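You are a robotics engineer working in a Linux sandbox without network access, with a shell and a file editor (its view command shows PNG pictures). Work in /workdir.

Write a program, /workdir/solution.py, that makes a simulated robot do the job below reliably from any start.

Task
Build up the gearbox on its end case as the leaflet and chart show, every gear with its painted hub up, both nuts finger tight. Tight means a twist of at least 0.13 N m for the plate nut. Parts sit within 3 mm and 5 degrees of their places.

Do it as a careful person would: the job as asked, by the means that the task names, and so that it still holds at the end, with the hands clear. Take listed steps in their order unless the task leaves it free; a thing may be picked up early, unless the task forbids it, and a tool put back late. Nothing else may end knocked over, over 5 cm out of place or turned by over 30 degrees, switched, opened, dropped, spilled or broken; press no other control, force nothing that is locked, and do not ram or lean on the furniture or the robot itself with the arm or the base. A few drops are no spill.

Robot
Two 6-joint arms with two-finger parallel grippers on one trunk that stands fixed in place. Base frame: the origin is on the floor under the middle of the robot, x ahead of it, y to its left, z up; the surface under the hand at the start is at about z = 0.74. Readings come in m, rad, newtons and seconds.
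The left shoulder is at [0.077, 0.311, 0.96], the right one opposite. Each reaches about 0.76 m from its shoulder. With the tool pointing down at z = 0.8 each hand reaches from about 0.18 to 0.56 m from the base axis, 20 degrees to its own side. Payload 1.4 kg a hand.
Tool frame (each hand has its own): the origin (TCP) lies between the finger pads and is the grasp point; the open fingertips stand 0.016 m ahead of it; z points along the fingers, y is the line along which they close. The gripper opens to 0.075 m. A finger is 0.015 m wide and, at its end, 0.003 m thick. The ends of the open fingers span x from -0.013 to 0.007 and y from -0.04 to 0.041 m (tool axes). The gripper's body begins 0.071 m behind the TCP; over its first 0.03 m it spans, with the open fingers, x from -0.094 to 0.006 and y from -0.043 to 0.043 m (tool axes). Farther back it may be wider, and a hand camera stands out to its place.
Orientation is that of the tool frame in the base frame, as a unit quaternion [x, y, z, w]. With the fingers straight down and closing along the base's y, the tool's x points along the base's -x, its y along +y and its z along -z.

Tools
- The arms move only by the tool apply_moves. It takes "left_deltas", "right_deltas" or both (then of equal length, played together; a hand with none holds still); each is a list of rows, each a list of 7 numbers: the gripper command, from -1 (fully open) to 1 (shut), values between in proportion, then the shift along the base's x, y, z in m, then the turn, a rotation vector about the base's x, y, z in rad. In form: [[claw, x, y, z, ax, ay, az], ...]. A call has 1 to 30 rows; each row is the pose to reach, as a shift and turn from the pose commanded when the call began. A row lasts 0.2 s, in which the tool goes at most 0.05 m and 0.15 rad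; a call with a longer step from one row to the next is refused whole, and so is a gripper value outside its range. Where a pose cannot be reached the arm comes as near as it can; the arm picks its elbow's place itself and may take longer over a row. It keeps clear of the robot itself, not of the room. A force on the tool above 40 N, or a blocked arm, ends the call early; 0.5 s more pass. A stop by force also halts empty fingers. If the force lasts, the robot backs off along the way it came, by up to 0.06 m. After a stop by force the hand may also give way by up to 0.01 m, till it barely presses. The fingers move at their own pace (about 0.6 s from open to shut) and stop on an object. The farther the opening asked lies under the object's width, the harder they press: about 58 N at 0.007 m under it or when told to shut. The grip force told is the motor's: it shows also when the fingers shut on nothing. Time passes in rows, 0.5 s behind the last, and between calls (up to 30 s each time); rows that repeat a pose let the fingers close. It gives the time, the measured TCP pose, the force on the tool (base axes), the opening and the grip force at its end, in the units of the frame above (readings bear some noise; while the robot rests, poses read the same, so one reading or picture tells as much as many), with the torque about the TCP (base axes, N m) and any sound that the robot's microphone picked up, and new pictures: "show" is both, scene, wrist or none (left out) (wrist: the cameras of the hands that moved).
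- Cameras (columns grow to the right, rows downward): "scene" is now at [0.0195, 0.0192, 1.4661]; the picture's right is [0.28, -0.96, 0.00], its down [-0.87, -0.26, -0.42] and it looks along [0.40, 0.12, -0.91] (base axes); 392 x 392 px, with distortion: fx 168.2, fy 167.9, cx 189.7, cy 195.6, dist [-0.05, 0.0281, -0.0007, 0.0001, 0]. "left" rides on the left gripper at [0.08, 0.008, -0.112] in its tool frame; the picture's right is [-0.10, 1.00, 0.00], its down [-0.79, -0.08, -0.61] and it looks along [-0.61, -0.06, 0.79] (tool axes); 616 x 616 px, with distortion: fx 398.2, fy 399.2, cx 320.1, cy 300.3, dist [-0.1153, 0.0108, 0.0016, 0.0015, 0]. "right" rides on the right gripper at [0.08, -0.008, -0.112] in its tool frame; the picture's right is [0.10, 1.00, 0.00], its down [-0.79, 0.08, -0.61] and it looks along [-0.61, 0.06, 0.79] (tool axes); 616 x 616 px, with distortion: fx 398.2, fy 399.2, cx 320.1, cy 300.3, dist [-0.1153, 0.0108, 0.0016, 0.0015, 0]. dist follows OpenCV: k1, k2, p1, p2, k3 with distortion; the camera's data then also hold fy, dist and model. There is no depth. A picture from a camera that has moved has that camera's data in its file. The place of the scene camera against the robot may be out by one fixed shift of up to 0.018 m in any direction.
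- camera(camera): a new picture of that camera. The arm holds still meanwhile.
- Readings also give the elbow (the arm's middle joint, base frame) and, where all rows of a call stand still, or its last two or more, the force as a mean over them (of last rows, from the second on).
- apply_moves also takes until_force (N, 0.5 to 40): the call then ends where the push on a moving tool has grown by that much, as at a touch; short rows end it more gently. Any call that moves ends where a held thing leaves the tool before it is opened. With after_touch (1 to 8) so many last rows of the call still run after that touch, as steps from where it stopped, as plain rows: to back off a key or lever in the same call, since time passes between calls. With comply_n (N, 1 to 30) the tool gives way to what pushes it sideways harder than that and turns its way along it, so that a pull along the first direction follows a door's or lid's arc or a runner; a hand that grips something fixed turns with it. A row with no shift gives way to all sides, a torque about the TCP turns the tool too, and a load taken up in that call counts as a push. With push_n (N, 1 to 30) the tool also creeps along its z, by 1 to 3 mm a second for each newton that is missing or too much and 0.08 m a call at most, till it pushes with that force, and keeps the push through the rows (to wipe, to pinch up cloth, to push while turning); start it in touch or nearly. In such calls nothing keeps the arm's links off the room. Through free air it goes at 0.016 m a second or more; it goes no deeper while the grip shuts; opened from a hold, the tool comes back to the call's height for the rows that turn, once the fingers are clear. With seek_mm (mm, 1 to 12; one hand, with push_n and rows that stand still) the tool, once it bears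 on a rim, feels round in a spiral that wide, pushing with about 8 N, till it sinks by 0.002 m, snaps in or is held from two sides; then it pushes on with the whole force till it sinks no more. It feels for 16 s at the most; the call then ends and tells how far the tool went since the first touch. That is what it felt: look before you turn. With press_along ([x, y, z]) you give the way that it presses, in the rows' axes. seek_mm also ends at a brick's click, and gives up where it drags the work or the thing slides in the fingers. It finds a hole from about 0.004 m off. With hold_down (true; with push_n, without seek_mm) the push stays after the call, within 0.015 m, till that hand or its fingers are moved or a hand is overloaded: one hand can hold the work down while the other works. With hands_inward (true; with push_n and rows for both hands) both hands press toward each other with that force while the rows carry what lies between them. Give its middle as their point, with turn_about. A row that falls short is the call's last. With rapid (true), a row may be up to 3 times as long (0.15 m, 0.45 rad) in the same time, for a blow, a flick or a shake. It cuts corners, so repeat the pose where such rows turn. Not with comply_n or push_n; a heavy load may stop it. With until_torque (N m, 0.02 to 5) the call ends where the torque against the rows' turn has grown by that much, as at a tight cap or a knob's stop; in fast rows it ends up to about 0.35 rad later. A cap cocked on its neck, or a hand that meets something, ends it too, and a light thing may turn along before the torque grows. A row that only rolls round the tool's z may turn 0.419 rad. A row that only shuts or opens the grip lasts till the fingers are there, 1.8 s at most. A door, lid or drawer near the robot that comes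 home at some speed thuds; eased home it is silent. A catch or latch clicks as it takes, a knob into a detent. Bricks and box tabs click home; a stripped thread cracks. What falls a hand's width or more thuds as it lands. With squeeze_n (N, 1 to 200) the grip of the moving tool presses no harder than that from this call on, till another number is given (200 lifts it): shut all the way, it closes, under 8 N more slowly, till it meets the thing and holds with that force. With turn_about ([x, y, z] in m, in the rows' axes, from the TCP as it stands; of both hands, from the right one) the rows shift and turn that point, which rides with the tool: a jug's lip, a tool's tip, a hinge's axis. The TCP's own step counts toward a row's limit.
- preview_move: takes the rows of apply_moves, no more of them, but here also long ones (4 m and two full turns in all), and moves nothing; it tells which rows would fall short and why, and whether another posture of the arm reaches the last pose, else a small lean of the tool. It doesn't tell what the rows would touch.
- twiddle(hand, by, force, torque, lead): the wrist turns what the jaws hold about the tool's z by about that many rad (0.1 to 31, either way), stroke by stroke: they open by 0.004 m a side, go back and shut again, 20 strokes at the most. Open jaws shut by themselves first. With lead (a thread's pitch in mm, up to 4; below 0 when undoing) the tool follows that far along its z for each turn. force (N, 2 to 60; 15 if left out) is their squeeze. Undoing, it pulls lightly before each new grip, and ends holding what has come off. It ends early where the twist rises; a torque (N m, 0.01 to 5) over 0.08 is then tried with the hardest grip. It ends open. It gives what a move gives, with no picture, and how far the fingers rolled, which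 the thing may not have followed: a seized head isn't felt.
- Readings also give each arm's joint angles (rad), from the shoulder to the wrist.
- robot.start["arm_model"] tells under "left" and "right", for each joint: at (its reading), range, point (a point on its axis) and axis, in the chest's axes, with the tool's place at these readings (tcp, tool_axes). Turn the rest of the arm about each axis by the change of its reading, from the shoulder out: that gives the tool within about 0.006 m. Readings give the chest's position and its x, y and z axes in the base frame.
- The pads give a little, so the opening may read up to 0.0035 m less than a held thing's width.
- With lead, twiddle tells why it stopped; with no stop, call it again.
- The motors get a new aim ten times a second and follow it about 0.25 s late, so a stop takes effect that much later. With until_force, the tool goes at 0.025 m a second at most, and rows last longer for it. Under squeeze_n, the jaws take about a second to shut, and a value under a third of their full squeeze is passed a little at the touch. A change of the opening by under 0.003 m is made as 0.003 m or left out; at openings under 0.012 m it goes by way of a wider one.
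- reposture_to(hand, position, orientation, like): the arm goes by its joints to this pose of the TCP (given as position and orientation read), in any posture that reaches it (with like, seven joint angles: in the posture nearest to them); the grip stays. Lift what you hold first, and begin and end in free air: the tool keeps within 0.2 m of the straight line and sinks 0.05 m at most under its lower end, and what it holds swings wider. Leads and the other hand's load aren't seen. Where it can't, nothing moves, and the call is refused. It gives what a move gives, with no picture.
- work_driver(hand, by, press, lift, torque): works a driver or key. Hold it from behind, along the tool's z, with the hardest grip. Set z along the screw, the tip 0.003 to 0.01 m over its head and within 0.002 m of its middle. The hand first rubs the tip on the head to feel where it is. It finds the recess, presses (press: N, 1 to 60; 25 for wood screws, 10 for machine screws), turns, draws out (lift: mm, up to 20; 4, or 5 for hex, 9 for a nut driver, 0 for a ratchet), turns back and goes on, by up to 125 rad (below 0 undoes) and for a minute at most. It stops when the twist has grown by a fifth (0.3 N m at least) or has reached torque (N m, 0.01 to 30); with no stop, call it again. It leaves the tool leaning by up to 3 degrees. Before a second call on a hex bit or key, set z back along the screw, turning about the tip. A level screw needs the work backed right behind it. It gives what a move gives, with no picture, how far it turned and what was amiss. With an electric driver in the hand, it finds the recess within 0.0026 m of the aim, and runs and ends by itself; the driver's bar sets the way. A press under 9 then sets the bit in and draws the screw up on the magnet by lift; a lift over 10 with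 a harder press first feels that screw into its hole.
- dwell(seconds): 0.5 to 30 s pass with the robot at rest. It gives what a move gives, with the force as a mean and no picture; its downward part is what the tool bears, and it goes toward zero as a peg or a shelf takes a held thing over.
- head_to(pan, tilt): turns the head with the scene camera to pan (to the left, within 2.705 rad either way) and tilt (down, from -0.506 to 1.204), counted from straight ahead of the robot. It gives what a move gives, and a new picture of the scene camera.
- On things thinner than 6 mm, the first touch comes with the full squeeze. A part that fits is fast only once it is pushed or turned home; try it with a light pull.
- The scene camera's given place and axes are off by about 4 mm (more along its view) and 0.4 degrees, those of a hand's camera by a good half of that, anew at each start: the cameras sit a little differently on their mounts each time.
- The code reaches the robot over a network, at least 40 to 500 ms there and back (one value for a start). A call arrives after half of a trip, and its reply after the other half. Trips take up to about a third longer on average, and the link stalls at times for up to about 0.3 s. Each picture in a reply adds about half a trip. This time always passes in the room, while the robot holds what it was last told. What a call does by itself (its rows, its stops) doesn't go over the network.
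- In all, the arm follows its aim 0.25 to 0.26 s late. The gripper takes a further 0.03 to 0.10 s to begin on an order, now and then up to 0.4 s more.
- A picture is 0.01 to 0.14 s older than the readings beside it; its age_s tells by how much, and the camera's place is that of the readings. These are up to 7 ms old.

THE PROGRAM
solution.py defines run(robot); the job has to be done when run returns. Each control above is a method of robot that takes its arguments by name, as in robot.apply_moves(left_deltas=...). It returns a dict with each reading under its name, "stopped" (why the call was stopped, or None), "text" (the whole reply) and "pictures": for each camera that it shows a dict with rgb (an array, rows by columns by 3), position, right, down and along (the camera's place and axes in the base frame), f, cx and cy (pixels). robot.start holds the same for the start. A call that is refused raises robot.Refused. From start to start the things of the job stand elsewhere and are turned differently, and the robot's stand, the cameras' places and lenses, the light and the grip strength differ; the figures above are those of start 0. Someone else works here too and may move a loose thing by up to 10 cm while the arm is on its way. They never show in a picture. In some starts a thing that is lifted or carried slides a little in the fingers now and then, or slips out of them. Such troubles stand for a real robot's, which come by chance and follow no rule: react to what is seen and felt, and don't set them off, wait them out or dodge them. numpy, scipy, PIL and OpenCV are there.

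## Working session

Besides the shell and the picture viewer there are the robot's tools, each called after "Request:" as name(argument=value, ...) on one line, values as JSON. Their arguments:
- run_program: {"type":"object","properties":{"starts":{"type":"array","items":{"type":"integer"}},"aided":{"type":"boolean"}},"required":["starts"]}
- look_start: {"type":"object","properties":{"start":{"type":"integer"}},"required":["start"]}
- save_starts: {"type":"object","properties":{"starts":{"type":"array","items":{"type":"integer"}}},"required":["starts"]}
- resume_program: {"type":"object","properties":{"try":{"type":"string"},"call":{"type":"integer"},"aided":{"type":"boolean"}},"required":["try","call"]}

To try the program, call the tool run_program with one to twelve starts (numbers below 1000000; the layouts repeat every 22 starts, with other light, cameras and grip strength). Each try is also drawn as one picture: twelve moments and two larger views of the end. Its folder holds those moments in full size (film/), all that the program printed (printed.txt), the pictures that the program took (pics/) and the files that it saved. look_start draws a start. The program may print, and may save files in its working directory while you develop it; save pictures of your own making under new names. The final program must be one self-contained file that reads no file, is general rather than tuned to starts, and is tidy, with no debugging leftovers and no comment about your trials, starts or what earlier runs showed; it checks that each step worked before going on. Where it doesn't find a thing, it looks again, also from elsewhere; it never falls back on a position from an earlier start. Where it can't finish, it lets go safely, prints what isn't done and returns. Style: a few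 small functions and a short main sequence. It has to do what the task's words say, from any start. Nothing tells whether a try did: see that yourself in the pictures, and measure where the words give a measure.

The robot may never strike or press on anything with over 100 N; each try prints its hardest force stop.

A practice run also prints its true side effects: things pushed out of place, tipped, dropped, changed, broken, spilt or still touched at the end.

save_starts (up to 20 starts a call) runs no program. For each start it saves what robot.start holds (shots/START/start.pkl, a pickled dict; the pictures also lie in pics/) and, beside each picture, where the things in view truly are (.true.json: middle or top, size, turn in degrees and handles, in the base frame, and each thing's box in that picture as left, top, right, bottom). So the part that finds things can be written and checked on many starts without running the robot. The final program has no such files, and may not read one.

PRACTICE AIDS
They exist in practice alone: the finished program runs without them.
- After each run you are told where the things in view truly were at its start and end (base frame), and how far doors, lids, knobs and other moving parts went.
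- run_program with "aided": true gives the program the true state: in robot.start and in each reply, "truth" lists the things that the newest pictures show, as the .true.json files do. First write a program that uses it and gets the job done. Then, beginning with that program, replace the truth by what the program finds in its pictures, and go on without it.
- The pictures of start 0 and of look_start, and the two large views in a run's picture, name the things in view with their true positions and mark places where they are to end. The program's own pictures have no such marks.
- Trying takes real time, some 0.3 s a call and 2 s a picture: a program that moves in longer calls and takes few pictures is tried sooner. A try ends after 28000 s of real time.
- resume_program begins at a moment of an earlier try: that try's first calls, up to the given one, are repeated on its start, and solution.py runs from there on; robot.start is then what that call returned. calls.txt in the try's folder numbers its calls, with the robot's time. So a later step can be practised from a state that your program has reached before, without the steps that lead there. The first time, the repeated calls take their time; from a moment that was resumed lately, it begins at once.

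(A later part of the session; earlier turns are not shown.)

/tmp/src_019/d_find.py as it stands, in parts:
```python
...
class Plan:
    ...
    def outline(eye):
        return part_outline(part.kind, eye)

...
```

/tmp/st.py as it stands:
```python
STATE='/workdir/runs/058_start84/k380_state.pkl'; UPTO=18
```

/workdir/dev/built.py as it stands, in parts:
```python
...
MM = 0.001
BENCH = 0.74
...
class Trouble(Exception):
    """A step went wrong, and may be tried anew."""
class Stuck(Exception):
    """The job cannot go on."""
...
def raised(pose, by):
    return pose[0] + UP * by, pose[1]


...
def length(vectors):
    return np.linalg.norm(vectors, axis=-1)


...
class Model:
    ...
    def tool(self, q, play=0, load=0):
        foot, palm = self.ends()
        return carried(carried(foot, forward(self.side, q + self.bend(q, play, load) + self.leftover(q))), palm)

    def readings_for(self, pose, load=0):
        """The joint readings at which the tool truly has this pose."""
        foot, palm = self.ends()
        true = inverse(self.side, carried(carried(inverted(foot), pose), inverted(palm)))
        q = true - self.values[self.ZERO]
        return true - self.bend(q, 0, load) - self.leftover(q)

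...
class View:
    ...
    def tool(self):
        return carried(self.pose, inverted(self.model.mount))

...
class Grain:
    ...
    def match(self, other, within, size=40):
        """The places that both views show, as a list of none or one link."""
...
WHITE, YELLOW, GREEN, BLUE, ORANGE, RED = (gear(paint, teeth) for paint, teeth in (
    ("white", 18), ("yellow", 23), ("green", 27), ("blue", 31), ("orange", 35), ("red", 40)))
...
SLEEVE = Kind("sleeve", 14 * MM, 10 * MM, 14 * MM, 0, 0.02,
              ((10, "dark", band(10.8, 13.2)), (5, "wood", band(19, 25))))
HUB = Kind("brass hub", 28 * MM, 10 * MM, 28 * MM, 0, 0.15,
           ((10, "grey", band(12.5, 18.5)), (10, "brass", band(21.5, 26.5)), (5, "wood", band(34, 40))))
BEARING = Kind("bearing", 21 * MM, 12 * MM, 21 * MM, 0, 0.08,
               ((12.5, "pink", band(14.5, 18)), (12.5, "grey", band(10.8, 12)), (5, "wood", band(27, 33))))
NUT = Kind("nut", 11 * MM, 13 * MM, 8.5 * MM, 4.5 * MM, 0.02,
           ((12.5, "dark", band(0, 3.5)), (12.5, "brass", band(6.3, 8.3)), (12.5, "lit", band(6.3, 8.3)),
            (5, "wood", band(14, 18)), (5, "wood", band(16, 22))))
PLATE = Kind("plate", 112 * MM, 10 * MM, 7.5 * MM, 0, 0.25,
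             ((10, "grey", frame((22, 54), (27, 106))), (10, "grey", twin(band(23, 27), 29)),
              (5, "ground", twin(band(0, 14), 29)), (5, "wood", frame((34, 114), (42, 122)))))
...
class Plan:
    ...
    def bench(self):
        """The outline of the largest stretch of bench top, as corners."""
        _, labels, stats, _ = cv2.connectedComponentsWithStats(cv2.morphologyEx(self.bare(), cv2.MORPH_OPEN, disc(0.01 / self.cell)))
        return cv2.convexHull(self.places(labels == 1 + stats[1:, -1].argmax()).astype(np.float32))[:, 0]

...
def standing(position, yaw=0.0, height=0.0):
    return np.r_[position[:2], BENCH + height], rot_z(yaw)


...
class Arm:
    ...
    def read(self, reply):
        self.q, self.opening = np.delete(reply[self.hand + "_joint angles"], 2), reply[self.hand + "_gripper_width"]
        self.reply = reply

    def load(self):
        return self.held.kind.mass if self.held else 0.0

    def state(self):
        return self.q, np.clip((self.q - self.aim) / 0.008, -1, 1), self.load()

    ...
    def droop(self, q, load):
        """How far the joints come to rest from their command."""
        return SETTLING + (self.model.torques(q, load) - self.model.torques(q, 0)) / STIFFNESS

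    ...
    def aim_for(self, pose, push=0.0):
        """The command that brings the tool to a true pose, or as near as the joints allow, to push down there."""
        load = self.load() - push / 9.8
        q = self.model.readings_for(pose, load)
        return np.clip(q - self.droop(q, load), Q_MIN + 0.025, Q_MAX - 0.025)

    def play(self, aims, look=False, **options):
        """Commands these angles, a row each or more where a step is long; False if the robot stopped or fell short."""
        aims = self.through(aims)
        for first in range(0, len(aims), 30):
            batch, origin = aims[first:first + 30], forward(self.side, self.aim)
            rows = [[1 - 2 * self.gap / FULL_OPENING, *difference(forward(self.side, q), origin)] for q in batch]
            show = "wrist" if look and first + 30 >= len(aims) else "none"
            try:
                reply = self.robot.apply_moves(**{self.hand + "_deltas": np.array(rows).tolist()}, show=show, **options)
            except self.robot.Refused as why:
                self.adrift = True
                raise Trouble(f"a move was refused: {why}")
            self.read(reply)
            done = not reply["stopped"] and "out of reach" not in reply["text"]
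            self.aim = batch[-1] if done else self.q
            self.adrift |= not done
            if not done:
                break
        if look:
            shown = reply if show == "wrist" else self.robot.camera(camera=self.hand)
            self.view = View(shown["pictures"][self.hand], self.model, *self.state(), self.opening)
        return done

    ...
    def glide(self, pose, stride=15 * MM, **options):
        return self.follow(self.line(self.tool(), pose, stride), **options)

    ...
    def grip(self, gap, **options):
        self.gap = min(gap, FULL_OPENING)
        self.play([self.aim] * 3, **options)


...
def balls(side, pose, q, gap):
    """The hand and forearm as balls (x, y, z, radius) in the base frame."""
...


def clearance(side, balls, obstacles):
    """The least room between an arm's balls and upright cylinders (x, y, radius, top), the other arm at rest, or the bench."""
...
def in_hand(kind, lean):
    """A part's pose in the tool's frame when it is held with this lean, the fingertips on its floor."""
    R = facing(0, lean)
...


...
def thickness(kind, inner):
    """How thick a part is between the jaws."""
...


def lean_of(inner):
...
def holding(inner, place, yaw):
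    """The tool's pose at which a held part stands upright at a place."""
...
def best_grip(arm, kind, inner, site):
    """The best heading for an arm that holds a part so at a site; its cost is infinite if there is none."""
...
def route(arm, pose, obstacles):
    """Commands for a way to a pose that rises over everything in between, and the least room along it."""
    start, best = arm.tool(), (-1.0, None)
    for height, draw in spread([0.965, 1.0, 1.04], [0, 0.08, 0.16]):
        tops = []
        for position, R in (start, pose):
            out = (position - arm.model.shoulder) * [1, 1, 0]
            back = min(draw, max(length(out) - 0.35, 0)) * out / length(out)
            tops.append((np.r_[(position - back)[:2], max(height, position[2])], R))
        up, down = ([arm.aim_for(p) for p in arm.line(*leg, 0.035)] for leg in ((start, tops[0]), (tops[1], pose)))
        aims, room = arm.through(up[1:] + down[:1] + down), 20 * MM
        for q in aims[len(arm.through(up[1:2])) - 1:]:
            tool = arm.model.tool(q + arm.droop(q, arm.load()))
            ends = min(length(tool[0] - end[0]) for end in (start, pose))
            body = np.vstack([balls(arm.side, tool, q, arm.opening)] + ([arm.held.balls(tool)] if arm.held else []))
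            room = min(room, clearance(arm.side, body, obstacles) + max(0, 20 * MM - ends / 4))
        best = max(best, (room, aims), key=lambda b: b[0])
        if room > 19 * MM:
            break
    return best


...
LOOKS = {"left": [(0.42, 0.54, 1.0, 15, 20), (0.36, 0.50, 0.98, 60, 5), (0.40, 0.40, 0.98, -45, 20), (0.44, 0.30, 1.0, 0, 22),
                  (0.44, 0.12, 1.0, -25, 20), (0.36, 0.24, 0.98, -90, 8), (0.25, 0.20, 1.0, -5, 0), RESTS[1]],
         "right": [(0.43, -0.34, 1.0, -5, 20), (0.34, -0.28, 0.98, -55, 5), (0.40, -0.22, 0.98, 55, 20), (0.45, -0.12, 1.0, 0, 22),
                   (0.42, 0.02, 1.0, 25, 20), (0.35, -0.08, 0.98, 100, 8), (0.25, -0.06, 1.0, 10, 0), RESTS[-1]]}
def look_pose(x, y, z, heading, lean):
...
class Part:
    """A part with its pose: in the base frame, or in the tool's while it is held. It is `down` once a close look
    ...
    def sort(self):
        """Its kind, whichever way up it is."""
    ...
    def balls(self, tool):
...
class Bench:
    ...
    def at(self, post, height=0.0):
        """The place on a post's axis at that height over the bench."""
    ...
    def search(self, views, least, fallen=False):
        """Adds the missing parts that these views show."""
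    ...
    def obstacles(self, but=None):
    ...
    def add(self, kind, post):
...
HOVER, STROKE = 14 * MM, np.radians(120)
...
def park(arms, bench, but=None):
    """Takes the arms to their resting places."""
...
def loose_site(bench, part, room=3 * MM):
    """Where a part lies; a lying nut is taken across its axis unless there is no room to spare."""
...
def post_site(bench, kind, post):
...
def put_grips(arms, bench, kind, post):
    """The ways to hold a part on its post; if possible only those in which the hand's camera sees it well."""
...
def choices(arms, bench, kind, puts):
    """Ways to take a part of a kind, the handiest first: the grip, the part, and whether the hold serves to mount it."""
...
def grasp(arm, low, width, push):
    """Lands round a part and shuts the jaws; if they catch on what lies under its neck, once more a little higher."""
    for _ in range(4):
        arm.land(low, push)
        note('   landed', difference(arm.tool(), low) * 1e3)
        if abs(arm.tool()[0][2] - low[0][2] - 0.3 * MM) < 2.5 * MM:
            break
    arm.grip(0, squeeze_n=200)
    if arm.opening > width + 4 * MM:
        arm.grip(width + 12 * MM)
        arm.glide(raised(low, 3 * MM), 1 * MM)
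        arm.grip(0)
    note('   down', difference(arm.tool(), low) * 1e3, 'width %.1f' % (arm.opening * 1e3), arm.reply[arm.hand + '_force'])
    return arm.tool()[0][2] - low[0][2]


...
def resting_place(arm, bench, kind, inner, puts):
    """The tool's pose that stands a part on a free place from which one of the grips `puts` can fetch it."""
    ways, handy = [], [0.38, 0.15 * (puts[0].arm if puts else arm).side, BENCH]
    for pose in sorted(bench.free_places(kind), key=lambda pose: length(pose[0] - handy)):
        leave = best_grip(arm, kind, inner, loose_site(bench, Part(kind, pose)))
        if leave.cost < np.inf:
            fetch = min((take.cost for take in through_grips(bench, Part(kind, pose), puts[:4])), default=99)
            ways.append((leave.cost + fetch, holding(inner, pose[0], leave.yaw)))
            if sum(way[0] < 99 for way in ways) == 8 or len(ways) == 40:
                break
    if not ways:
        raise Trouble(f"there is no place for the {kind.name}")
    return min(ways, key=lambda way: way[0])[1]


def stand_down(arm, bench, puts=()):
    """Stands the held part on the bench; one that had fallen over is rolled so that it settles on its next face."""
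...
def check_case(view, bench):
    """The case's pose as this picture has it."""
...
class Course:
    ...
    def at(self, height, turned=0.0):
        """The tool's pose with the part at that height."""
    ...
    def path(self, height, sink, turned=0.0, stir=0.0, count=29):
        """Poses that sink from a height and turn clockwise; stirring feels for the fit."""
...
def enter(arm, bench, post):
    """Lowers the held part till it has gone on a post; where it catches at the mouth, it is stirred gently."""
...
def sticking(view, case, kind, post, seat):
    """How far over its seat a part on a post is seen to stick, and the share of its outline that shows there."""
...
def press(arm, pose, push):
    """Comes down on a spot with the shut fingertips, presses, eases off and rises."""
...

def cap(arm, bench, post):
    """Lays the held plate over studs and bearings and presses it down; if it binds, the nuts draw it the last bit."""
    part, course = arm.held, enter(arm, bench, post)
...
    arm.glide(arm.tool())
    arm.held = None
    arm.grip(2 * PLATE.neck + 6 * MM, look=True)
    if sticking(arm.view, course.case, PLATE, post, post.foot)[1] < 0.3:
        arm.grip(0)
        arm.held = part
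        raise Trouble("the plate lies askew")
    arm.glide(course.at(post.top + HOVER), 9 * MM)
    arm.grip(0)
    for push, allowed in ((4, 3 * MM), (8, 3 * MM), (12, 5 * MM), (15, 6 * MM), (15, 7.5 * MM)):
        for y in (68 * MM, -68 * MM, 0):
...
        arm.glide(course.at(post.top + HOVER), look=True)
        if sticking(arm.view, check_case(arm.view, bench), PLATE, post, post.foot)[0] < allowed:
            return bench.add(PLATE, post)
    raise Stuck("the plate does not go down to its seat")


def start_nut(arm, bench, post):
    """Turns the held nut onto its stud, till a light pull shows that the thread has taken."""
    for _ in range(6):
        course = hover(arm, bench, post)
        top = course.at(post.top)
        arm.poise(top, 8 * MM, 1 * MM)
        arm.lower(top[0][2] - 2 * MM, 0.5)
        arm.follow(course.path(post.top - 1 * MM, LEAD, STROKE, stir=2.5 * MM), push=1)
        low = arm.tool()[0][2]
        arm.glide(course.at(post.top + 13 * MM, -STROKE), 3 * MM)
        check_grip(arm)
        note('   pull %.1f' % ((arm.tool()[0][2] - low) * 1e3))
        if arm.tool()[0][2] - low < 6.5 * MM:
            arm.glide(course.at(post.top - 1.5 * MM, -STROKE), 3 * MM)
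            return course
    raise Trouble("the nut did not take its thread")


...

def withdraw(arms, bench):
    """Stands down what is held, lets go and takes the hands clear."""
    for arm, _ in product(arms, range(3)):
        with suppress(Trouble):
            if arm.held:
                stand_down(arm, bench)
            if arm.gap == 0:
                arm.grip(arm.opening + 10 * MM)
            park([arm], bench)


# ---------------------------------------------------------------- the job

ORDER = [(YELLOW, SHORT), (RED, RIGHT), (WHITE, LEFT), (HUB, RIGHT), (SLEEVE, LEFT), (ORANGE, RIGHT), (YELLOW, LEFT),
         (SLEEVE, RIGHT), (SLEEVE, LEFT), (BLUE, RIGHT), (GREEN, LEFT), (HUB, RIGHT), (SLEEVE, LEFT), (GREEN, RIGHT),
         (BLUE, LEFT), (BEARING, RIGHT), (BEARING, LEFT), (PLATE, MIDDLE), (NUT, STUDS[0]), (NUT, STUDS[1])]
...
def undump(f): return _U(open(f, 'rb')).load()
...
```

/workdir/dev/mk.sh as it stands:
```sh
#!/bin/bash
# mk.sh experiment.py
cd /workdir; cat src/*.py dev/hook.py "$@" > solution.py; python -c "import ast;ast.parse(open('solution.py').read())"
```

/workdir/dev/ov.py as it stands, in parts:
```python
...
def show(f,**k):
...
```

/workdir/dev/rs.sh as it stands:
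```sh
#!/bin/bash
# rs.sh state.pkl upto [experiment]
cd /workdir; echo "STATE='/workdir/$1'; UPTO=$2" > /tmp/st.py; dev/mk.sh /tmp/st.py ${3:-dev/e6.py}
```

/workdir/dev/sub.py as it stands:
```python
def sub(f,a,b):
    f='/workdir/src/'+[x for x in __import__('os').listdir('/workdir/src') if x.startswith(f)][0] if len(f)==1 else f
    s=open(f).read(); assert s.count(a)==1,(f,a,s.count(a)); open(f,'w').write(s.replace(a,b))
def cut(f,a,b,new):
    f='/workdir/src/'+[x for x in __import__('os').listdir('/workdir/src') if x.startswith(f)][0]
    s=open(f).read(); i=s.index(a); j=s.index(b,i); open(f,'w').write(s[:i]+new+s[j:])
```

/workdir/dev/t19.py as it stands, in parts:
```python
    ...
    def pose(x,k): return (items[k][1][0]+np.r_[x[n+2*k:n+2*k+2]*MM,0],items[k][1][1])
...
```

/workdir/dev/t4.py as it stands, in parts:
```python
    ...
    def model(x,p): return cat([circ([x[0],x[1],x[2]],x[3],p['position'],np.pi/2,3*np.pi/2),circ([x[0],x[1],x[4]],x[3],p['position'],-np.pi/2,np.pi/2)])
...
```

View /workdir/pics/m.png

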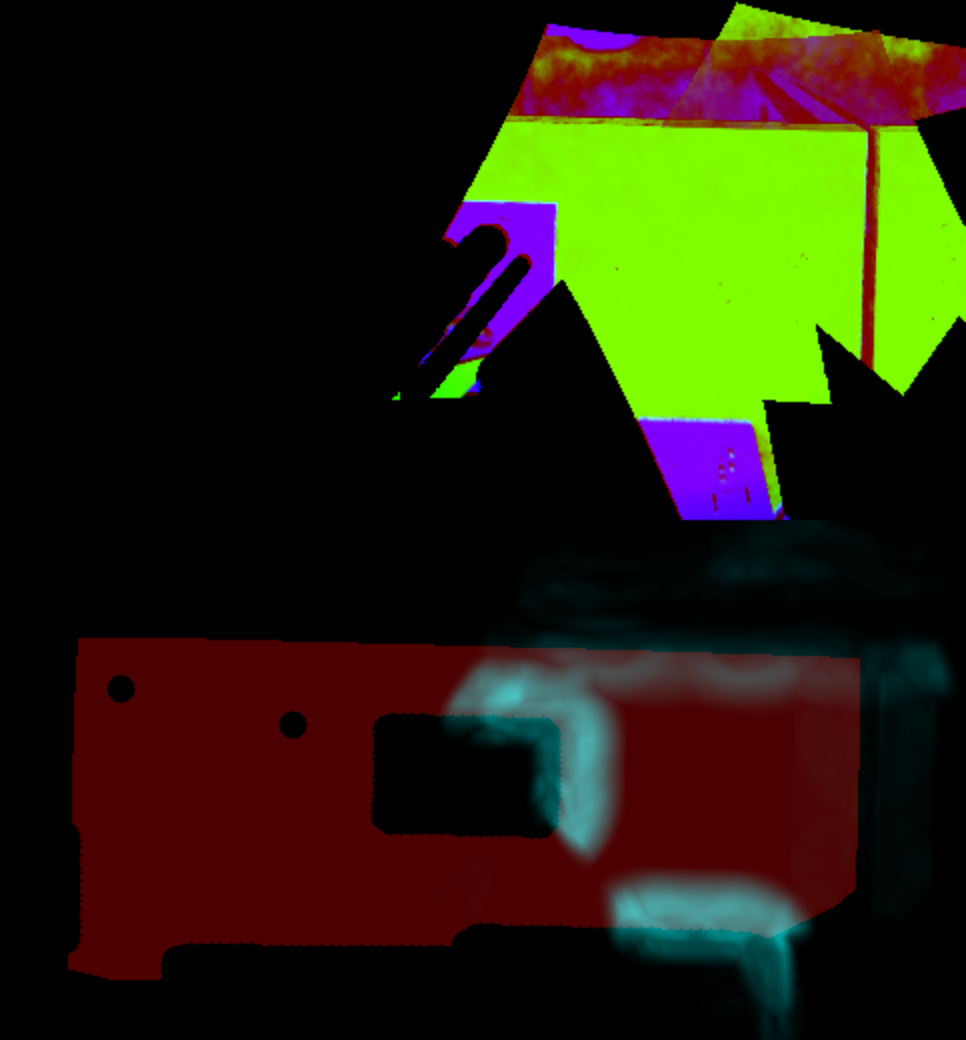

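```bash
cd /workdir && python dev/ov.py 2 300 1 runs/062_start99/k315_over.pkl runs/062_start99/k322_after.pkl runs/062_start100/k357_over.pkl runs/062_start100/k364_after.pkl; python - <<'E'
import glob,re
for f in sorted(glob.glob('/workdir/runs/0[56][238]_*/log.txt')):
    L=open(f).read().split('\n'); cur=None; out=[]
    for l in L:
        m=re.match(r'#\s+> (.*) (left|right) (True|False) cost',l)
        if m: cur=m[1]=='plate'
        elif cur and l.startswith('#    seat'): out.append(l.split()[2]+'/'+re.search(r'\[(.*?)\]',l)[1].split()[2])
        elif cur and l.startswith('#    case'): out.append('c'+l.split()[2])
    if out: print(f[14:-8],' '.join(out))
E
```

```text
053_start68 c0.60
053_start69 c0.67 0.62/5. c0.50 0.66/2.5 c0.51 0.60/0.8
053_start70 c0.73 0.60/-0.8 c0.51 0.74/-0.
053_start71 c0.64 0.63/-0.2 c0.28 0.70/0.4
053_start72 c0.69 0.68/1. c0.50 0.68/-0.1
053_start73 c0.67 0.66/-0.6 c0.56 0.68/-0.4
053_start74 c0.67 0.59/8.1 c0.59 0.66/5.3 c0.55 0.67/4.8 c0.56 0.59/3.8
053_start75 c0.72 0.63/0.4 c0.50 0.69/-0.2
053_start76 c0.56 0.63/5.4 c0.45 0.74/-0.1
053_start77 c0.58 0.72/5.8 c0.50 0.67/3.6 c0.46 0.68/1.3 c0.57 0.66/0.3
053_start79 c0.53 0.50/-0.2 c0.30 0.66/-0.2
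058_start80 c0.67 0.67/4.9 c0.42 0.70/0.5
058_start81 c0.67 0.66/-0.1 c0.48 0.68/-0.4
058_start82 c0.66 c0.63 0.68/0.1 c0.51 0.75/-0.2
058_start83 c0.58 0.68/0.1 c0.43 0.65/-0.1
058_start84 c0.70 0.27/-0.1
058_start85 c0.48 0.71/-0.2 c0.42 0.70/-0.4
058_start88 c0.67 0.66/5.9 c0.48 0.65/-0.2
058_start89 c0.68 0.65/6.2 c0.44 0.66/4.9 c0.47 0.69/4.4 c0.56 0.45/2.4
058_start90 c0.66 0.52/1.4 c0.48 0.69/-0.4
058_start91 c0.68 0.69/0.4 c0.50 0.70/-0.2
058_start92 c0.52 0.64/-0.1 c0.31 0.65/-1.6
058_start94 c0.71 0.66/0.9 c0.50 0.67/-0.2
062_start100 c0.80 0.29/0.4
062_start101 c0.57 0.66/-0. c0.50 0.76/-0.4
062_start102 c0.64 0.68/0.5 c0.43 0.67/-0.6
062_start103 c0.66 c0.65 0.48/-0.7 c0.58 0.73/-0.4
062_start105 c0.64 0.42/0.1 c0.50 0.68/-0.4
062_start93 c0.71 0.66/0.5 c0.57 0.79/-0.2
062_start95 c0.63 0.68/0.9 c0.48 0.75/-0.2
062_start96 c0.56 0.65/0.9 c0.50 0.69/-0.3
062_start97 c0.63 0.44/-0.2 c0.60 0.74/0.4
062_start98 c0.52 c0.64 0.69/-0.2 c0.42 0.65/-0.3
062_start99 c0.69 0.10/-0.3 c0.56 0.64/1.4 c0.48 0.67/-0.3
```

View /workdir/pics/m.png

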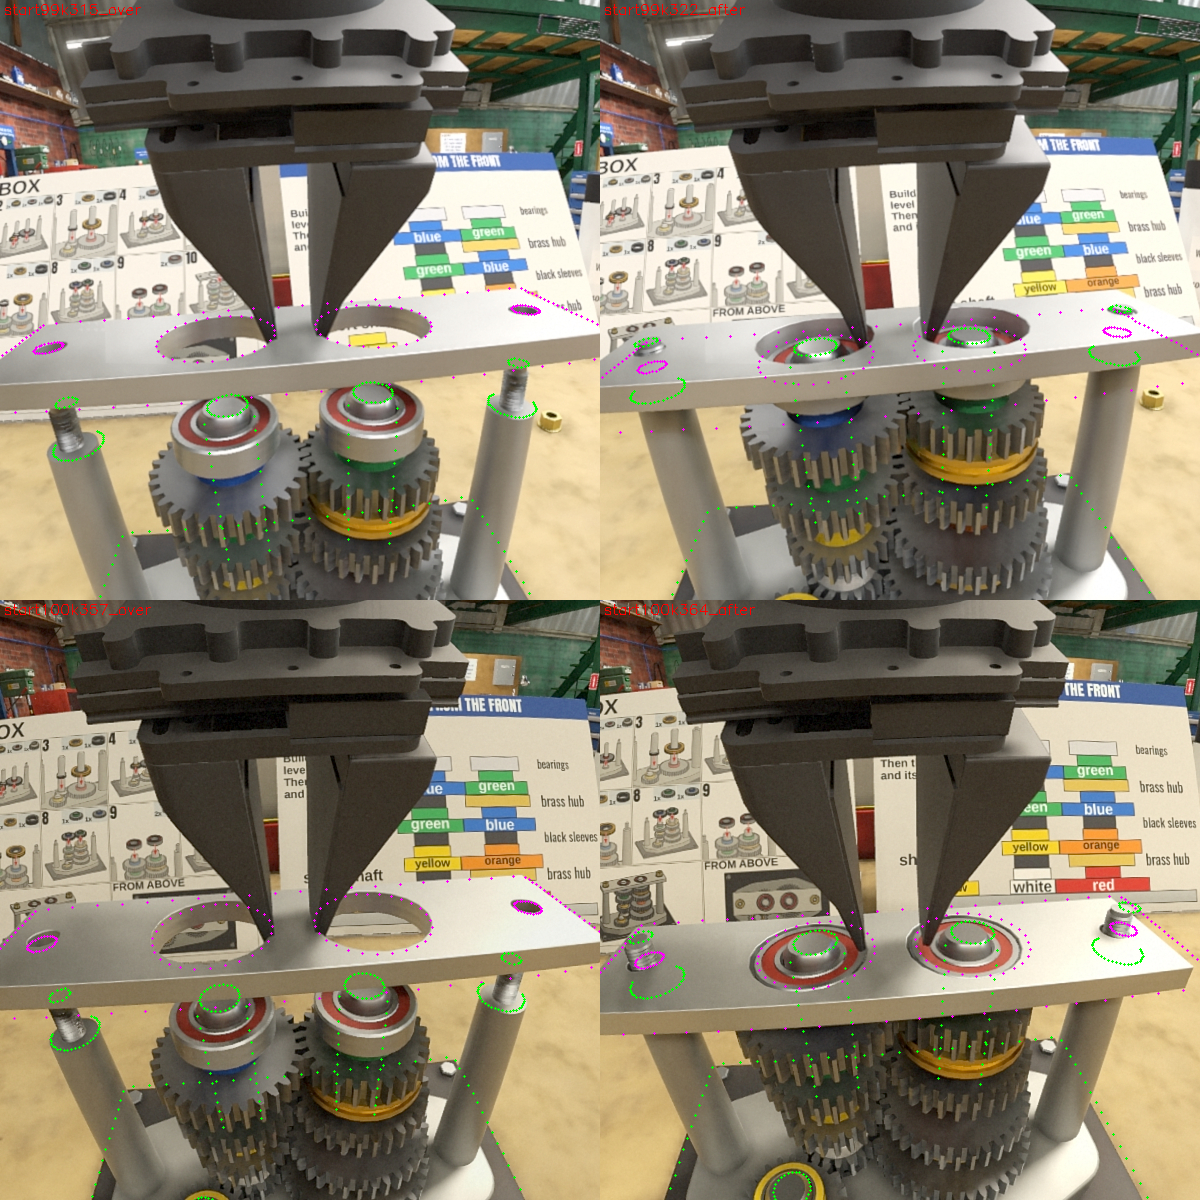

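```bash
cd /workdir && grep -A75 "plate lies askew" runs/062_start99/log.txt | grep "^#" | grep -v "room" | sed 's/  */ /g' | cut -c1-100; ls runs/062_start99/k3[2-4]*see.pkl; python dev/ov.py 2 300 1 $(ls runs/062_start99/k3[2-4]*see.pkl | head -4)
```

```text
# Trying again: the plate lies askew
# stand plate [368.8 225.5 758.4] [34.9 0. ]
# > plate left True cost 1.2 [25. -0.] [381.8 222. ]
# loc 0 [-0.2 0.2 -0.2 0.6 0.8 0.2]
# see 0.45 None None
# Trying again: the plate is not where it seemed to be
# loc 219 [ 0. 0.3 0.1 0.7 -0.2 -0.5]
# loc 305 [ 0.3 0.2 -0.4 0.8 0.5 1.9]
# found plate 0.39 [390. 211.7 740. ]
# > plate left True cost 1.5 [35. 3.] [390. 211.7]
# loc 0 [ 0. 0. 0. 0.1 -0.1 0.1]
# see 0.45 None None
# Trying again: the plate is not where it seemed to be
# loc 200 [-1.3 -0.5 0.4 0.7 0.4 0.6]
# loc 229 [ 0.2 -0.2 -0.1 0.1 -0.2 -0.9]
# found plate 0.21 [389.8 212. 740. ]
# loc 135 [-0.3 -0.2 -0.2 -0.4 1.2 -0.6]
# loc 317 [ 0.3 0. 0.1 -0.7 -1.1 1.2]
# loc 368 [ 0.2 0.2 0.1 -0.1 -1.3 -0.2]
# found plate 0.23 [390. 211.8 740. ]
# loc 227 [ 0.3 -0.7 0.1 0.4 0.3 -2.1]
# loc 268 [ 1.5 0.7 0.4 -0.9 -4.6 4.9]
# loc 406 [-0.1 0.4 -0.4 1.1 1.2 -0.9]
# loc 291 [ 0.4 -0.4 0.1 0.2 -0.7 -2.4]
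runs/062_start99/k329_see.pkl
runs/062_start99/k332_see.pkl
```

View /workdir/pics/m.png

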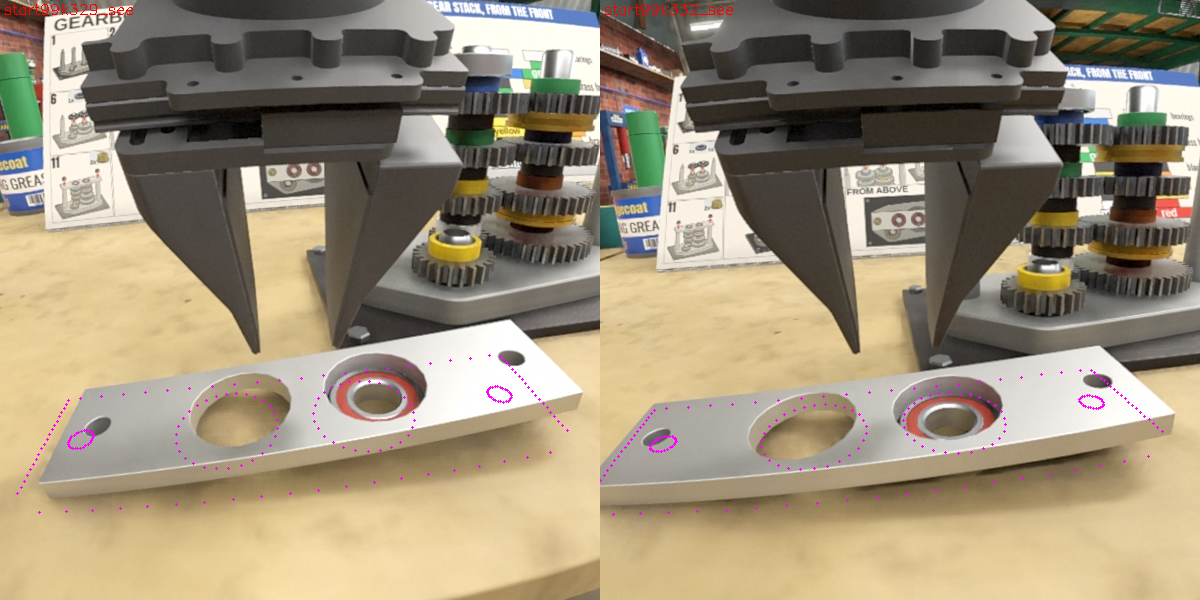

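```bash
cd /workdir && grep -B12 -A8 "^233 " runs/062_start99/log.txt | grep -v "room\|loc " | sed 's/  */ /g; s/apply_moves//; s/_deltas//' | cut -c1-130; for r in 98 99 102 103 104; do echo == $r; grep "^#" runs/062_start$r/log.txt | grep -v "room\|loc \|poise\|landed" | grep -B5 "in this hold" | grep ">\|held\|down\|--" | sed 's/  */ /g' | cut -c1-100; done
```

```text
226 601.1  {'right': 22, 'show': 'none'} None []
227 602.1  {'left': 2, 'show': 'none'} None []
228 602.9 reposture_to {'hand': 'left', 'position': [0.25518469259543947, 0.5163651887959548, 1.002744539761286], 'like': [-0.7590
229 607.3  {'left': 19, 'show': 'wrist'} None []
# see 0.93 sleeve [ 1.1 -1.6 0.1 -0. -0. -0. ]
230 608.8  {'left': 4, 'show': 'none'} None []
231 611.2  {'left': 9, 'show': 'none'} None []
# poise [ 1.6 0.7 12.8] [ 5.1 -1.4 6.3 -4.8 -2.1 2.5]
232 613.0  {'left': 6, 'show': 'none'} None []
# landed [-0.2 -0.8 -1.1 -1.9 2. -2.8]
233 614.5  {'left': 3, 'show': 'none', 'squeeze_n': 200} stopped in row 3 (left hand): the force on the tool passed its limit at 4
# down [ 0.8 -1.6 -0.2 -2.5 -0.3 -0.9] width 26.4 [-0.8, 0.0, 1.4]
234 616.7  {'left': 8, 'show': 'none'} None []
235 617.5 reposture_to {'hand': 'left', 'position': [0.3689852928203498, 0.09591145103308032, 0.972095570481299], 'like': [0.56892
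236 619.9  {'left': 9, 'show': 'none'} None []
237 622.3  {'left': 9, 'show': 'wrist'} None []
# held 0.83 [ 1. 0. 0.5 1.5 -7.2 -0.7]
# case 0.83 [-1. 0.6 -0.2 0.4 -0.2 1.2]
== 98
# > brass hub right True cost 0.8 [35. -0.3] [ 527.7 -302.3]
# down [ 1.5 1.2 -1. 1.4 1. -0.5] width 54.9 [-4.4, -0.4, 2.8]
# held 0.92 [ 1.6 -0.1 -0.4 7.7 -293. -3.7]
--
# > bearing right True cost 0.7 [35. 11.3] [ 527.2 -206.4]
# down [ 1. -0.2 -0.5 0.4 2.7 -0.9] width 40.6 [-1.5, -0.3, 1.6]
# held 0.78 [ 0.8 -0.2 0. 9.1 -101.7 -5.7]
== 99
# > sleeve right True cost 3.7 [ 35. -12.5] [ 562.9 -411.6]
# down [ 0.2 0.7 -1.7 -0.1 5.8 5. ] width 26.4 [-3.3, 0.9, 1.3]
== 102
# > brass hub right True cost 1.2 [35. 11.3] [ 653.1 -181.7]
# down [-0.1 1.9 -0.5 6.1 4.5 -1.9] width 54.3 [-2.3, -0.1, 2.4]
# held 0.94 [ 0.1 -0. 0.4 -0.6 -119.1 0.4]
== 103
# > brass hub right True cost 0.8 [35. 9.7] [ 407.6 -240.6]
# down [ 1.8 0.7 0.6 3.6 -4. -1.1] width 54.8 [-2.9, -0.8, 4.6]
# held 0.84 [ -1.1 0.1 -0. 1.2 -152.7 -0.6]
--
# > nut right True cost 3.4 [35. 18.7] [ 542.8 -136.4]
# down [-0.6 1.5 -0.6 5.3 6. -0. ] width 16.0 [-4.0, -1.5, 1.0]
== 104
# > bearing right True cost 0.8 [35. 17.2] [ 557.9 -145.8]
# down [ 0.3 -0.5 0.3 0.7 -0.5 -0.2] width 40.5 [-3.4, -1.0, 2.9]
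# held 0.82 [ -1.1 -0.1 0.5 15.7 -170.4 -9.4]
```

```bash
cd /workdir && python - <<'E'
import glob,re
n=0
for f in sorted(glob.glob('/workdir/runs/0[3-6]*/log.txt')):
    L=open(f).read().split('\n'); cur=None; calls=0; out=[]
    if len(L)<600: continue
    n+=1
    for l in L:
        m=re.match(r'#\s+> (.*) (left|right) (True|False) cost',l)
        if m: cur=m[1][:6]+('' if m[3]=='True' else '*')
        elif l.startswith('#    down'): calls=0
        elif 'stroke' in l: cur=None
        elif l[:1].isdigit():
            calls+=1
            if 'held thing left' in l and cur: out.append('%s c%d %s/%s'%(cur,calls,(re.search(r'in row (\d+)',l) or [0,'?'])[1],(re.search(r"deltas': (\d+)",l) or [0,'?'])[1]))
    if out: print(f[14:-8].replace('_start',' '),'; '.join(out))
print(n)
E
```

```text
032 14 blue g c1 9/17
035 23 sleeve* c1 7/23; nut c1 6/14
035 24 sleeve c1 9/22
035 27 sleeve c1 7/14; bearin c1 5/16; plate* c1 30/30; plate c1 5/15
035 30 brass  c1 7/22; plate c1 5/19
035 31 sleeve* c1 7/25
036 29 red ge c1 6/16; white  c1 9/23; blue g c1 8/18; plate* c1 28/28
036 32 bearin c1 5/15; bearin c1 6/15
036 35 red ge c3 9/9
036 37 red ge c1 9/23; brass  c1 6/18; orange c1 5/19; yellow c1 6/19
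036 40 sleeve c1 11/17; orange c1 6/18
036 41 brass  c1 8/15; green  c1 9/15
042 45 brass  c1 6/25
042 47 white  c1 6/16; brass  c1 6/15; blue g c1 7/18; brass  c1 11/15; bearin* c1 26/27
042 49 sleeve* c1 27/29; nut c1 17/21
042 53 sleeve* c1 9/25; bearin c1 6/13; nut c1 7/16
049 54 yellow c1 7/13
049 56 plate* c1 5/15; plate* c1 14/15
049 57 plate* c1 7/25
049 59 yellow c1 8/19; green  c1 7/16; nut* c2 5/9
049 60 white  c1 8/19
049 67 orange c1 6/19; orange c1 5/19; orange c1 6/19; blue g c1 10/18; green  c1 5/22; blue g c1 8/15
053 68 green  c1 6/21; blue g c1 6/15; bearin c1 5/23; plate c4 6/6
053 69 blue g c1 7/18; blue g c1 6/18; plate c1 9/17
053 70 orange c1 6/19; brass  c1 5/16
053 76 brass  c1 10/20; bearin c1 7/15
053 77 orange c1 9/19
053 78 brass  c1 6/16; sleeve c1 6/16; orange c1 6/19; blue g c1 9/18
057 71 white  c6 2/2
058 81 red ge c1 10/24; orange c1 6/19
058 83 sleeve* c1 8/26; green  c1 10/17
058 84 red ge c1 6/21; sleeve c1 7/14; blue g* c1 8/23; bearin c1 5/14; plate c4 9/9
058 89 plate* c2 9/9
058 92 sleeve* c1 23/23
062 103 red ge c1 7/24
062 104 sleeve* c1 6/24; green  c1 7/16; brass  c1 6/22; bearin c3 12/14
062 105 nut* c1 9/22; nut* c1 20/22
062 97 red ge c1 6/21; plate* c1 17/22
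062 98 sleeve c1 7/21; brass  c1 5/14; bearin c1 8/20
90
```

```bash
cd /workdir/dev && python - <<'E'
from sub import *
cut('i','def cap(arm','def start_nut','''def plate_height(course, bench):
    """How far the plate's highest corner is seen to stand over its seat; NaN if the plate does not show."""
    arm, post = course.grip.arm, course.post
    arm.glide(course.at(post.top + HOVER), 9 * MM, look=True)
    high, share = sticking(arm.view, check_case(arm.view, bench), PLATE, post, post.foot)
    return high if share > 0.35 else np.nan


def cap(arm, bench, post):
    """Lays the held plate over studs and bearings and presses it down; if it binds, the nuts draw it the last bit."""
    part, course = arm.held, enter(arm, bench, post)
    arm.glide(course.at(post.foot + 8 * MM), 3 * MM, push=2)
    arm.glide(arm.tool())
    low, arm.held = arm.tool(), None
    arm.grip(2 * PLATE.neck + 6 * MM)
    if plate_height(course, bench) > 17 * MM:
        arm.glide(low, 6 * MM)
        arm.grip(0)
        arm.held = part
        raise Trouble("the plate lies on top of a stud")
    arm.grip(0)
    for push, allowed in ((4, 3 * MM), (8, 3 * MM), (12, 5 * MM), (15, 6 * MM), (15, 7.5 * MM)):
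        for y in (68 * MM, -68 * MM, 0):
            press(arm, replace(course, post=post._replace(y=y)).at(post.foot + 7.5 * MM), push)
        if plate_height(course, bench) < allowed:
            return bench.add(PLATE, post)
    raise Stuck("the plate does not go down to its seat")


''')
sub('f','ends = min(length(tool[0] - end[0]) for end in (start, pose))','ends = min(length((tool[0] - start[0])[:2]), length(tool[0] - pose[0]))')
sub('h','arm.grip(0, squeeze_n=200)','arm.grip(0, squeeze_n=100)')
cut('i','def withdraw','# ---------------------------------------------------------------- the job','''def withdraw(arms, bench):
    """Stands down what is held, lets go and takes the hands clear."""
    for arm, _ in product(arms, range(3)):
        with suppress(Trouble):
            if arm.held and arm.tool()[0][2] > BENCH + 35 * MM:
                stand_down(arm, bench)
            arm.held = None
            if arm.gap == 0:
                arm.grip(arm.opening + 10 * MM)
            park([arm], bench)


''')
E
cd ..; ls runs/062_start104/*state.pkl | tail -2; ls runs/062_start100/*state.pkl | tail -2; ls runs/062_start99/*state.pkl | tail -5; dev/rs.sh runs/062_start104/k367_state.pkl 18
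```

```text
runs/062_start104/k367_state.pkl
runs/062_start104/k372_state.pkl
runs/062_start100/k310_state.pkl
runs/062_start100/k338_state.pkl
runs/062_start99/k293_state.pkl
runs/062_start99/k305_state.pkl
runs/062_start99/k498_state.pkl
runs/062_start99/k640_state.pkl
runs/062_start99/k767_state.pkl
```

Request:
resume_program(try="062_start104", call=367)

```text
start 104: the program ran to its end; ended at 1301 s after 73 calls; force stops 0; side effects: none; picture: runs/063_start104/film.png
truly, at the start (base frame, m): forty tooth gear middle [0.54, 0.696, 0.75], turned 106.0 degrees; twenty-three tooth gear middle [0.415, 0.53, 0.75], turned -46.0 degrees; spacer sleeve middle [0.389, -0.283, 0.745], turned -34.0 degrees; synchro hub middle [0.616, 0.088, 0.745], turned 7.0 degrees; twenty-three tooth gear middle [0.376, 0.407, 0.75], turned -2.0 degrees; thirty-five tooth gear middle [0.319, 0.485, 0.75], turned -6.0 degrees; spacer sleeve middle [0.226, -0.045, 0.745], turned 67.0 degrees; spacer sleeve middle [0.382, -0.092, 0.745], turned -175.0 degrees; twenty-seven tooth gear middle [0.33, 0.616, 0.75], turned 98.0 degrees; thirty-one tooth gear middle [0.499, 0.503, 0.75], turned 106.0 degrees; spacer sleeve middle [0.553, -0.031, 0.745], turned 101.0 degrees; synchro hub middle [0.435, -0.189, 0.745], turned 67.0 degrees; thirty-one tooth gear middle [0.54, 0.308, 0.75], turned -57.0 degrees; twenty-seven tooth gear middle [0.466, 0.411, 0.75], turned 175.0 degrees; sealed bearing middle [0.255, -0.242, 0.746], turned 40.0 degrees; sealed bearing middle [0.564, -0.153, 0.746], turned -55.0 degrees
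truly, at the end (base frame, m): eighteen tooth gear middle [0.4, 0.239, 0.78], turned 171.0 degrees; forty tooth gear middle [0.4, 0.181, 0.78], turned 79.0 degrees; twenty-three tooth gear middle [0.365, 0.26, 0.78], turned -112.0 degrees; twenty-three tooth gear middle [0.4, 0.239, 0.81], turned -24.0 degrees; thirty-five tooth gear middle [0.4, 0.181, 0.81], turned -48.0 degrees; twenty-seven tooth gear middle [0.4, 0.181, 0.87], turned 27.0 degrees; thirty-one tooth gear middle [0.4, 0.181, 0.84], turned 76.0 degrees; synchro hub middle [0.4, 0.181, 0.855], turned 57.0 degrees; thirty-one tooth gear middle [0.4, 0.239, 0.87], turned -46.0 degrees; twenty-seven tooth gear middle [0.4, 0.239, 0.84], turned 129.0 degrees; sealed bearing middle [0.4, 0.181, 0.886], turned 33.0 degrees; sealed bearing middle [0.4, 0.239, 0.886], turned -29.0 degrees; bearing plate middle [0.4, 0.21, 0.888], turned 90.0 degrees; plate nut middle [0.537, -0.289, 0.747], turned 50.0 degrees; plate nut middle [0.323, -0.224, 0.747], turned -95.0 degrees
built 18 t 1300.8
```

```bash
cd /workdir && cat > dev/t73.py <<'E'
import sys; sys.path.insert(0,'/workdir/dev')
from lib import *; import built as B
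B.Grain=lambda *a:None; B.note=lambda *a:None
run,idx=sys.argv[1],int(sys.argv[2])
f=sorted(glob.glob(f'/workdir/runs/{run}/k*state.pkl'))[idx]
arms,bench=undump(f); kind,post=ORDER[len(bench.built)]
bench.parts=[p for p in bench.parts if p.sort() is not kind and p.kind is NUT]
puts=put_grips(arms,bench,kind,post)
def put(arm,pose): arm.aim=arm.aim_for(pose); arm.q=arm.aim+arm.droop(arm.aim,arm.load())
print(run,kind.name,'case',bench.case[0],'outline x',bench.outline[:,0].min(),bench.outline[:,0].max(),'y',bench.outline[:,1].min(),bench.outline[:,1].max())
for x in np.arange(0.75,0.14,-0.03):
    row=''
    for y in np.arange(0.76,-0.53,-0.04):
        if cv2.pointPolygonTest(bench.outline,(x,y),True)<0.01: row+=' '; continue
        rel=np.array([x,y])-bench.case[0][:2]
        if abs(rel[0])<0.078+kind.neck and abs(rel[1])<0.128+kind.neck: row+='#'; continue
        part=Part(kind,standing((x,y))); bench.parts.append(part)
        for a in arms: a.held=None; a.opening=.05; put(a,look_pose(*LOOKS[a.hand][-1]))
        w=list(islice(choices(arms,bench,kind,puts),1)); c='X'
        if w:
            take,_,direct=w[0]; a=take.arm; low=holding(take.inner,part.pose[0],take.yaw); a.opening=thickness(kind,take.inner)+.012
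            c='.' if direct else 'o'
            if route(a,raised(low,.04),bench.obstacles())[0]<0: c='A'
            else:
                bench.parts.remove(part); a.held=Part(kind,take.inner); a.opening-=.012; put(a,low)
                try:
                    if direct:
                        g=best_grip(a,kind,take.inner,replace(post_site(bench,kind,post),room=.001)); goal=holding(g.inner,bench.at(post,post.top+HOVER),g.yaw)
                    else: goal=raised(resting_place(a,bench,kind,take.inner,puts),.025)
                    if route(a,goal,bench.obstacles())[0]<0: c='B'
                except Trouble: c='P'
        if part in bench.parts: bench.parts.remove(part)
        row+=c
    print('%.2f'%x,row,flush=True)
E
(timeout 560 python dev/t73.py 062_start104 16 > /tmp/a.txt 2>&1 &) ; sleep 3; timeout 560 python dev/t73.py 062_start96 12; cat /tmp/a.txt
```

```text
062_start96 sleeve case [0.5  0.02 0.74] outline x 0.291 0.81522125 y -0.55 0.611
0.75      XXXXXXXXXXXXXXXXXPPooooooPPX
0.72     XPoPPPPPPPPPooXXPoooooooooooo
0.69     oooooooooooooooXooooo....oooo
0.66     ooo..........ooAoo..........o
0.63     o..............o.............
0.60     ..............ooo............
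0.57     ............#######..........
0.54     ...........o#######..........
0.51     ............#######..........
0.48     ............#######..........
0.45     ...........o#######..........
0.42     ............#######..........
0.39     .............................
0.36     .............................
0.33     .............................
0.30                                  
0.27                                  
0.24                                  
0.21                                  
0.18                                  
0.15                                  
062_start104 bearing case [0.39 0.22 0.74] outline x 0.18 0.81522125 y -0.385 0.815
0.75                XXXXXXXXXXXXoo    
0.72           XXXXXXXXXXXXXXXXPoo    
0.69      XXXXXXXXXXXXXXXXXXXXPooo    
0.66  XXXXXXXXXXXXXXPoPPPPPPPPoooo    
```

```bash
cd /workdir && cat /tmp/a.txt | tail -22; python - <<'E'
import sys; sys.path.insert(0,'/workdir/dev')
from lib import *; import built as B
B.Grain=lambda *a:None; B.note=lambda *a:None
arms,bench=undump(sorted(glob.glob('runs/062_start96/k*state.pkl'))[12])
for kind in (SLEEVE,BEARING,HUB,NUT,WHITE,BLUE,PLATE):
    print(kind.name,[(l,round(1e3*clearance(1,balls(1,p,arms[0].model.readings_for(p),.04),np.array([[.5,.4,0,-1.]])),1)) for l in (-20,48,51,54,55,56.5,57) for p in [holding(in_hand(kind,np.radians(l)),np.array([.55 if l>0 else .3,.4,.74]),0)]])
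E
```

```text
062_start104 bearing case [0.39 0.22 0.74] outline x 0.18 0.81522125 y -0.385 0.815
0.75                XXXXXXXXXXXXoo    
0.72           XXXXXXXXXXXXXXXXPoo    
0.69      XXXXXXXXXXXXXXXXXXXXPooo    
0.66  XXXXXXXXXXXXXXPoPPPPPPPPoooo    
sleeve [(-20, np.float64(43.3)), (48, np.float64(16.0)), (51, np.float64(8.1)), (54, np.float64(0.1)), (55, np.float64(-2.6)), (56.5, np.float64(-6.6)), (57, np.float64(-7.9))]
bearing [(-20, np.float64(43.3)), (48, np.float64(16.0)), (51, np.float64(8.1)), (54, np.float64(0.1)), (55, np.float64(-2.6)), (56.5, np.float64(-6.6)), (57, np.float64(-7.9))]
brass hub [(-20, np.float64(43.3)), (48, np.float64(16.0)), (51, np.float64(8.1)), (54, np.float64(0.1)), (55, np.float64(-2.6)), (56.5, np.float64(-6.6)), (57, np.float64(-7.9))]
nut [(-20, np.float64(47.8)), (48, np.float64(20.5)), (51, np.float64(12.6)), (54, np.float64(4.6)), (55, np.float64(1.9)), (56.5, np.float64(-2.1)), (57, np.float64(-3.4))]
white gear [(-20, np.float64(43.3)), (48, np.float64(16.0)), (51, np.float64(8.1)), (54, np.float64(0.1)), (55, np.float64(-2.6)), (56.5, np.float64(-6.6)), (57, np.float64(-7.9))]
blue gear [(-20, np.float64(53.3)), (48, np.float64(26.0)), (51, np.float64(18.1)), (54, np.float64(10.1)), (55, np.float64(7.4)), (56.5, np.float64(3.4)), (57, np.float64(2.1))]
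plate [(-20, np.float64(43.3)), (48, np.float64(16.0)), (51, np.float64(8.1)), (54, np.float64(0.1)), (55, np.float64(-2.6)), (56.5, np.float64(-6.6)), (57, np.float64(-7.9))]
```

```bash
cd /workdir/dev && python - <<'E'
from sub import *
sub('h','''        leave = best_grip(arm, kind, inner, loose_site(bench, Part(kind, pose)))
''','''        leave = best_grip(arm, kind, inner, loose_site(bench, Part(kind, pose), (-8 if lean_of(inner) > 0.88 else 3) * MM))
''')
E
cd ..; sed -i 's/np.arange(0.75,0.14,-0.03)/np.arange(bench.case[0][0]+0.25,0.14,-0.03)/; s/part=Part(kind,standing((x,y)))/part=Part(kind,standing((x,y),np.random.rand()*3.14))/' dev/t73.py; timeout 570 python dev/t73.py 062_start96 18; cat /tmp/a.txt
```

```text
062_start96 nut case [0.5  0.02 0.74] outline x 0.291 0.81522125 y -0.55 0.611
0.75      XoXXXXXXXXXXXXXXXooooooooooX
0.72     XooooooooooooooXooooooooooooo
0.69     ooooooooooooooooooooooooooooo
0.66     oo...........oooooooooooooooo
0.63     o.............ooooooooooooooo
0.60     ..............ooooooooooooooo
0.57     ............#######oooooooooo
0.54     ...........o#######oooooooooo
0.51     ...........o#######oooooooooo
0.48     ...........o#######.ooooooooo
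0.45     ...........o#######..oooooooo
0.42     ............#######..oooooooo
0.39     ......................ooooooo
0.36     .....................oooooooo
0.33     ....................ooooooooo
0.30                                  
0.27                                  
0.24                                  
0.21                                  
0.18                                  
0.15                                  
062_start104 bearing case [0.39 0.22 0.74] outline x 0.18 0.81522125 y -0.385 0.815
0.75                XXXXXXXXXXXXoo    
0.72           XXXXXXXXXXXXXXXXPoo    
0.69      XXXXXXXXXXXXXXXXXXXXPooo    
0.66  XXXXXXXXXXXXXXPoPPPPPPPPoooo    
0.63 XoPPPPPPPPPoooooooooooooooooo    
0.60 Poooooooooooo.......ooooooooo    
0.57 oo....................ooooooo    
0.54 o......................oooooo    
0.51 o......................oooooo    
0.48 ..........########......ooooo    
0.45 ..........########.......oooo    
0.42 ..........########.......oooo    
0.39 ..........########........ooo    
0.36 ..........########.......oooo    
0.33 ..........########......ooooo    
0.30 ..........########......ooooo    
0.27 ........................ooooo    
0.24 ........................ooooo    
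```

```bash
cd /workdir && pkill -f t73.py; dev/mk.sh dev/e6.py && rm -rf src_064 && cp -r src src_064
```

```text
(no output)
```

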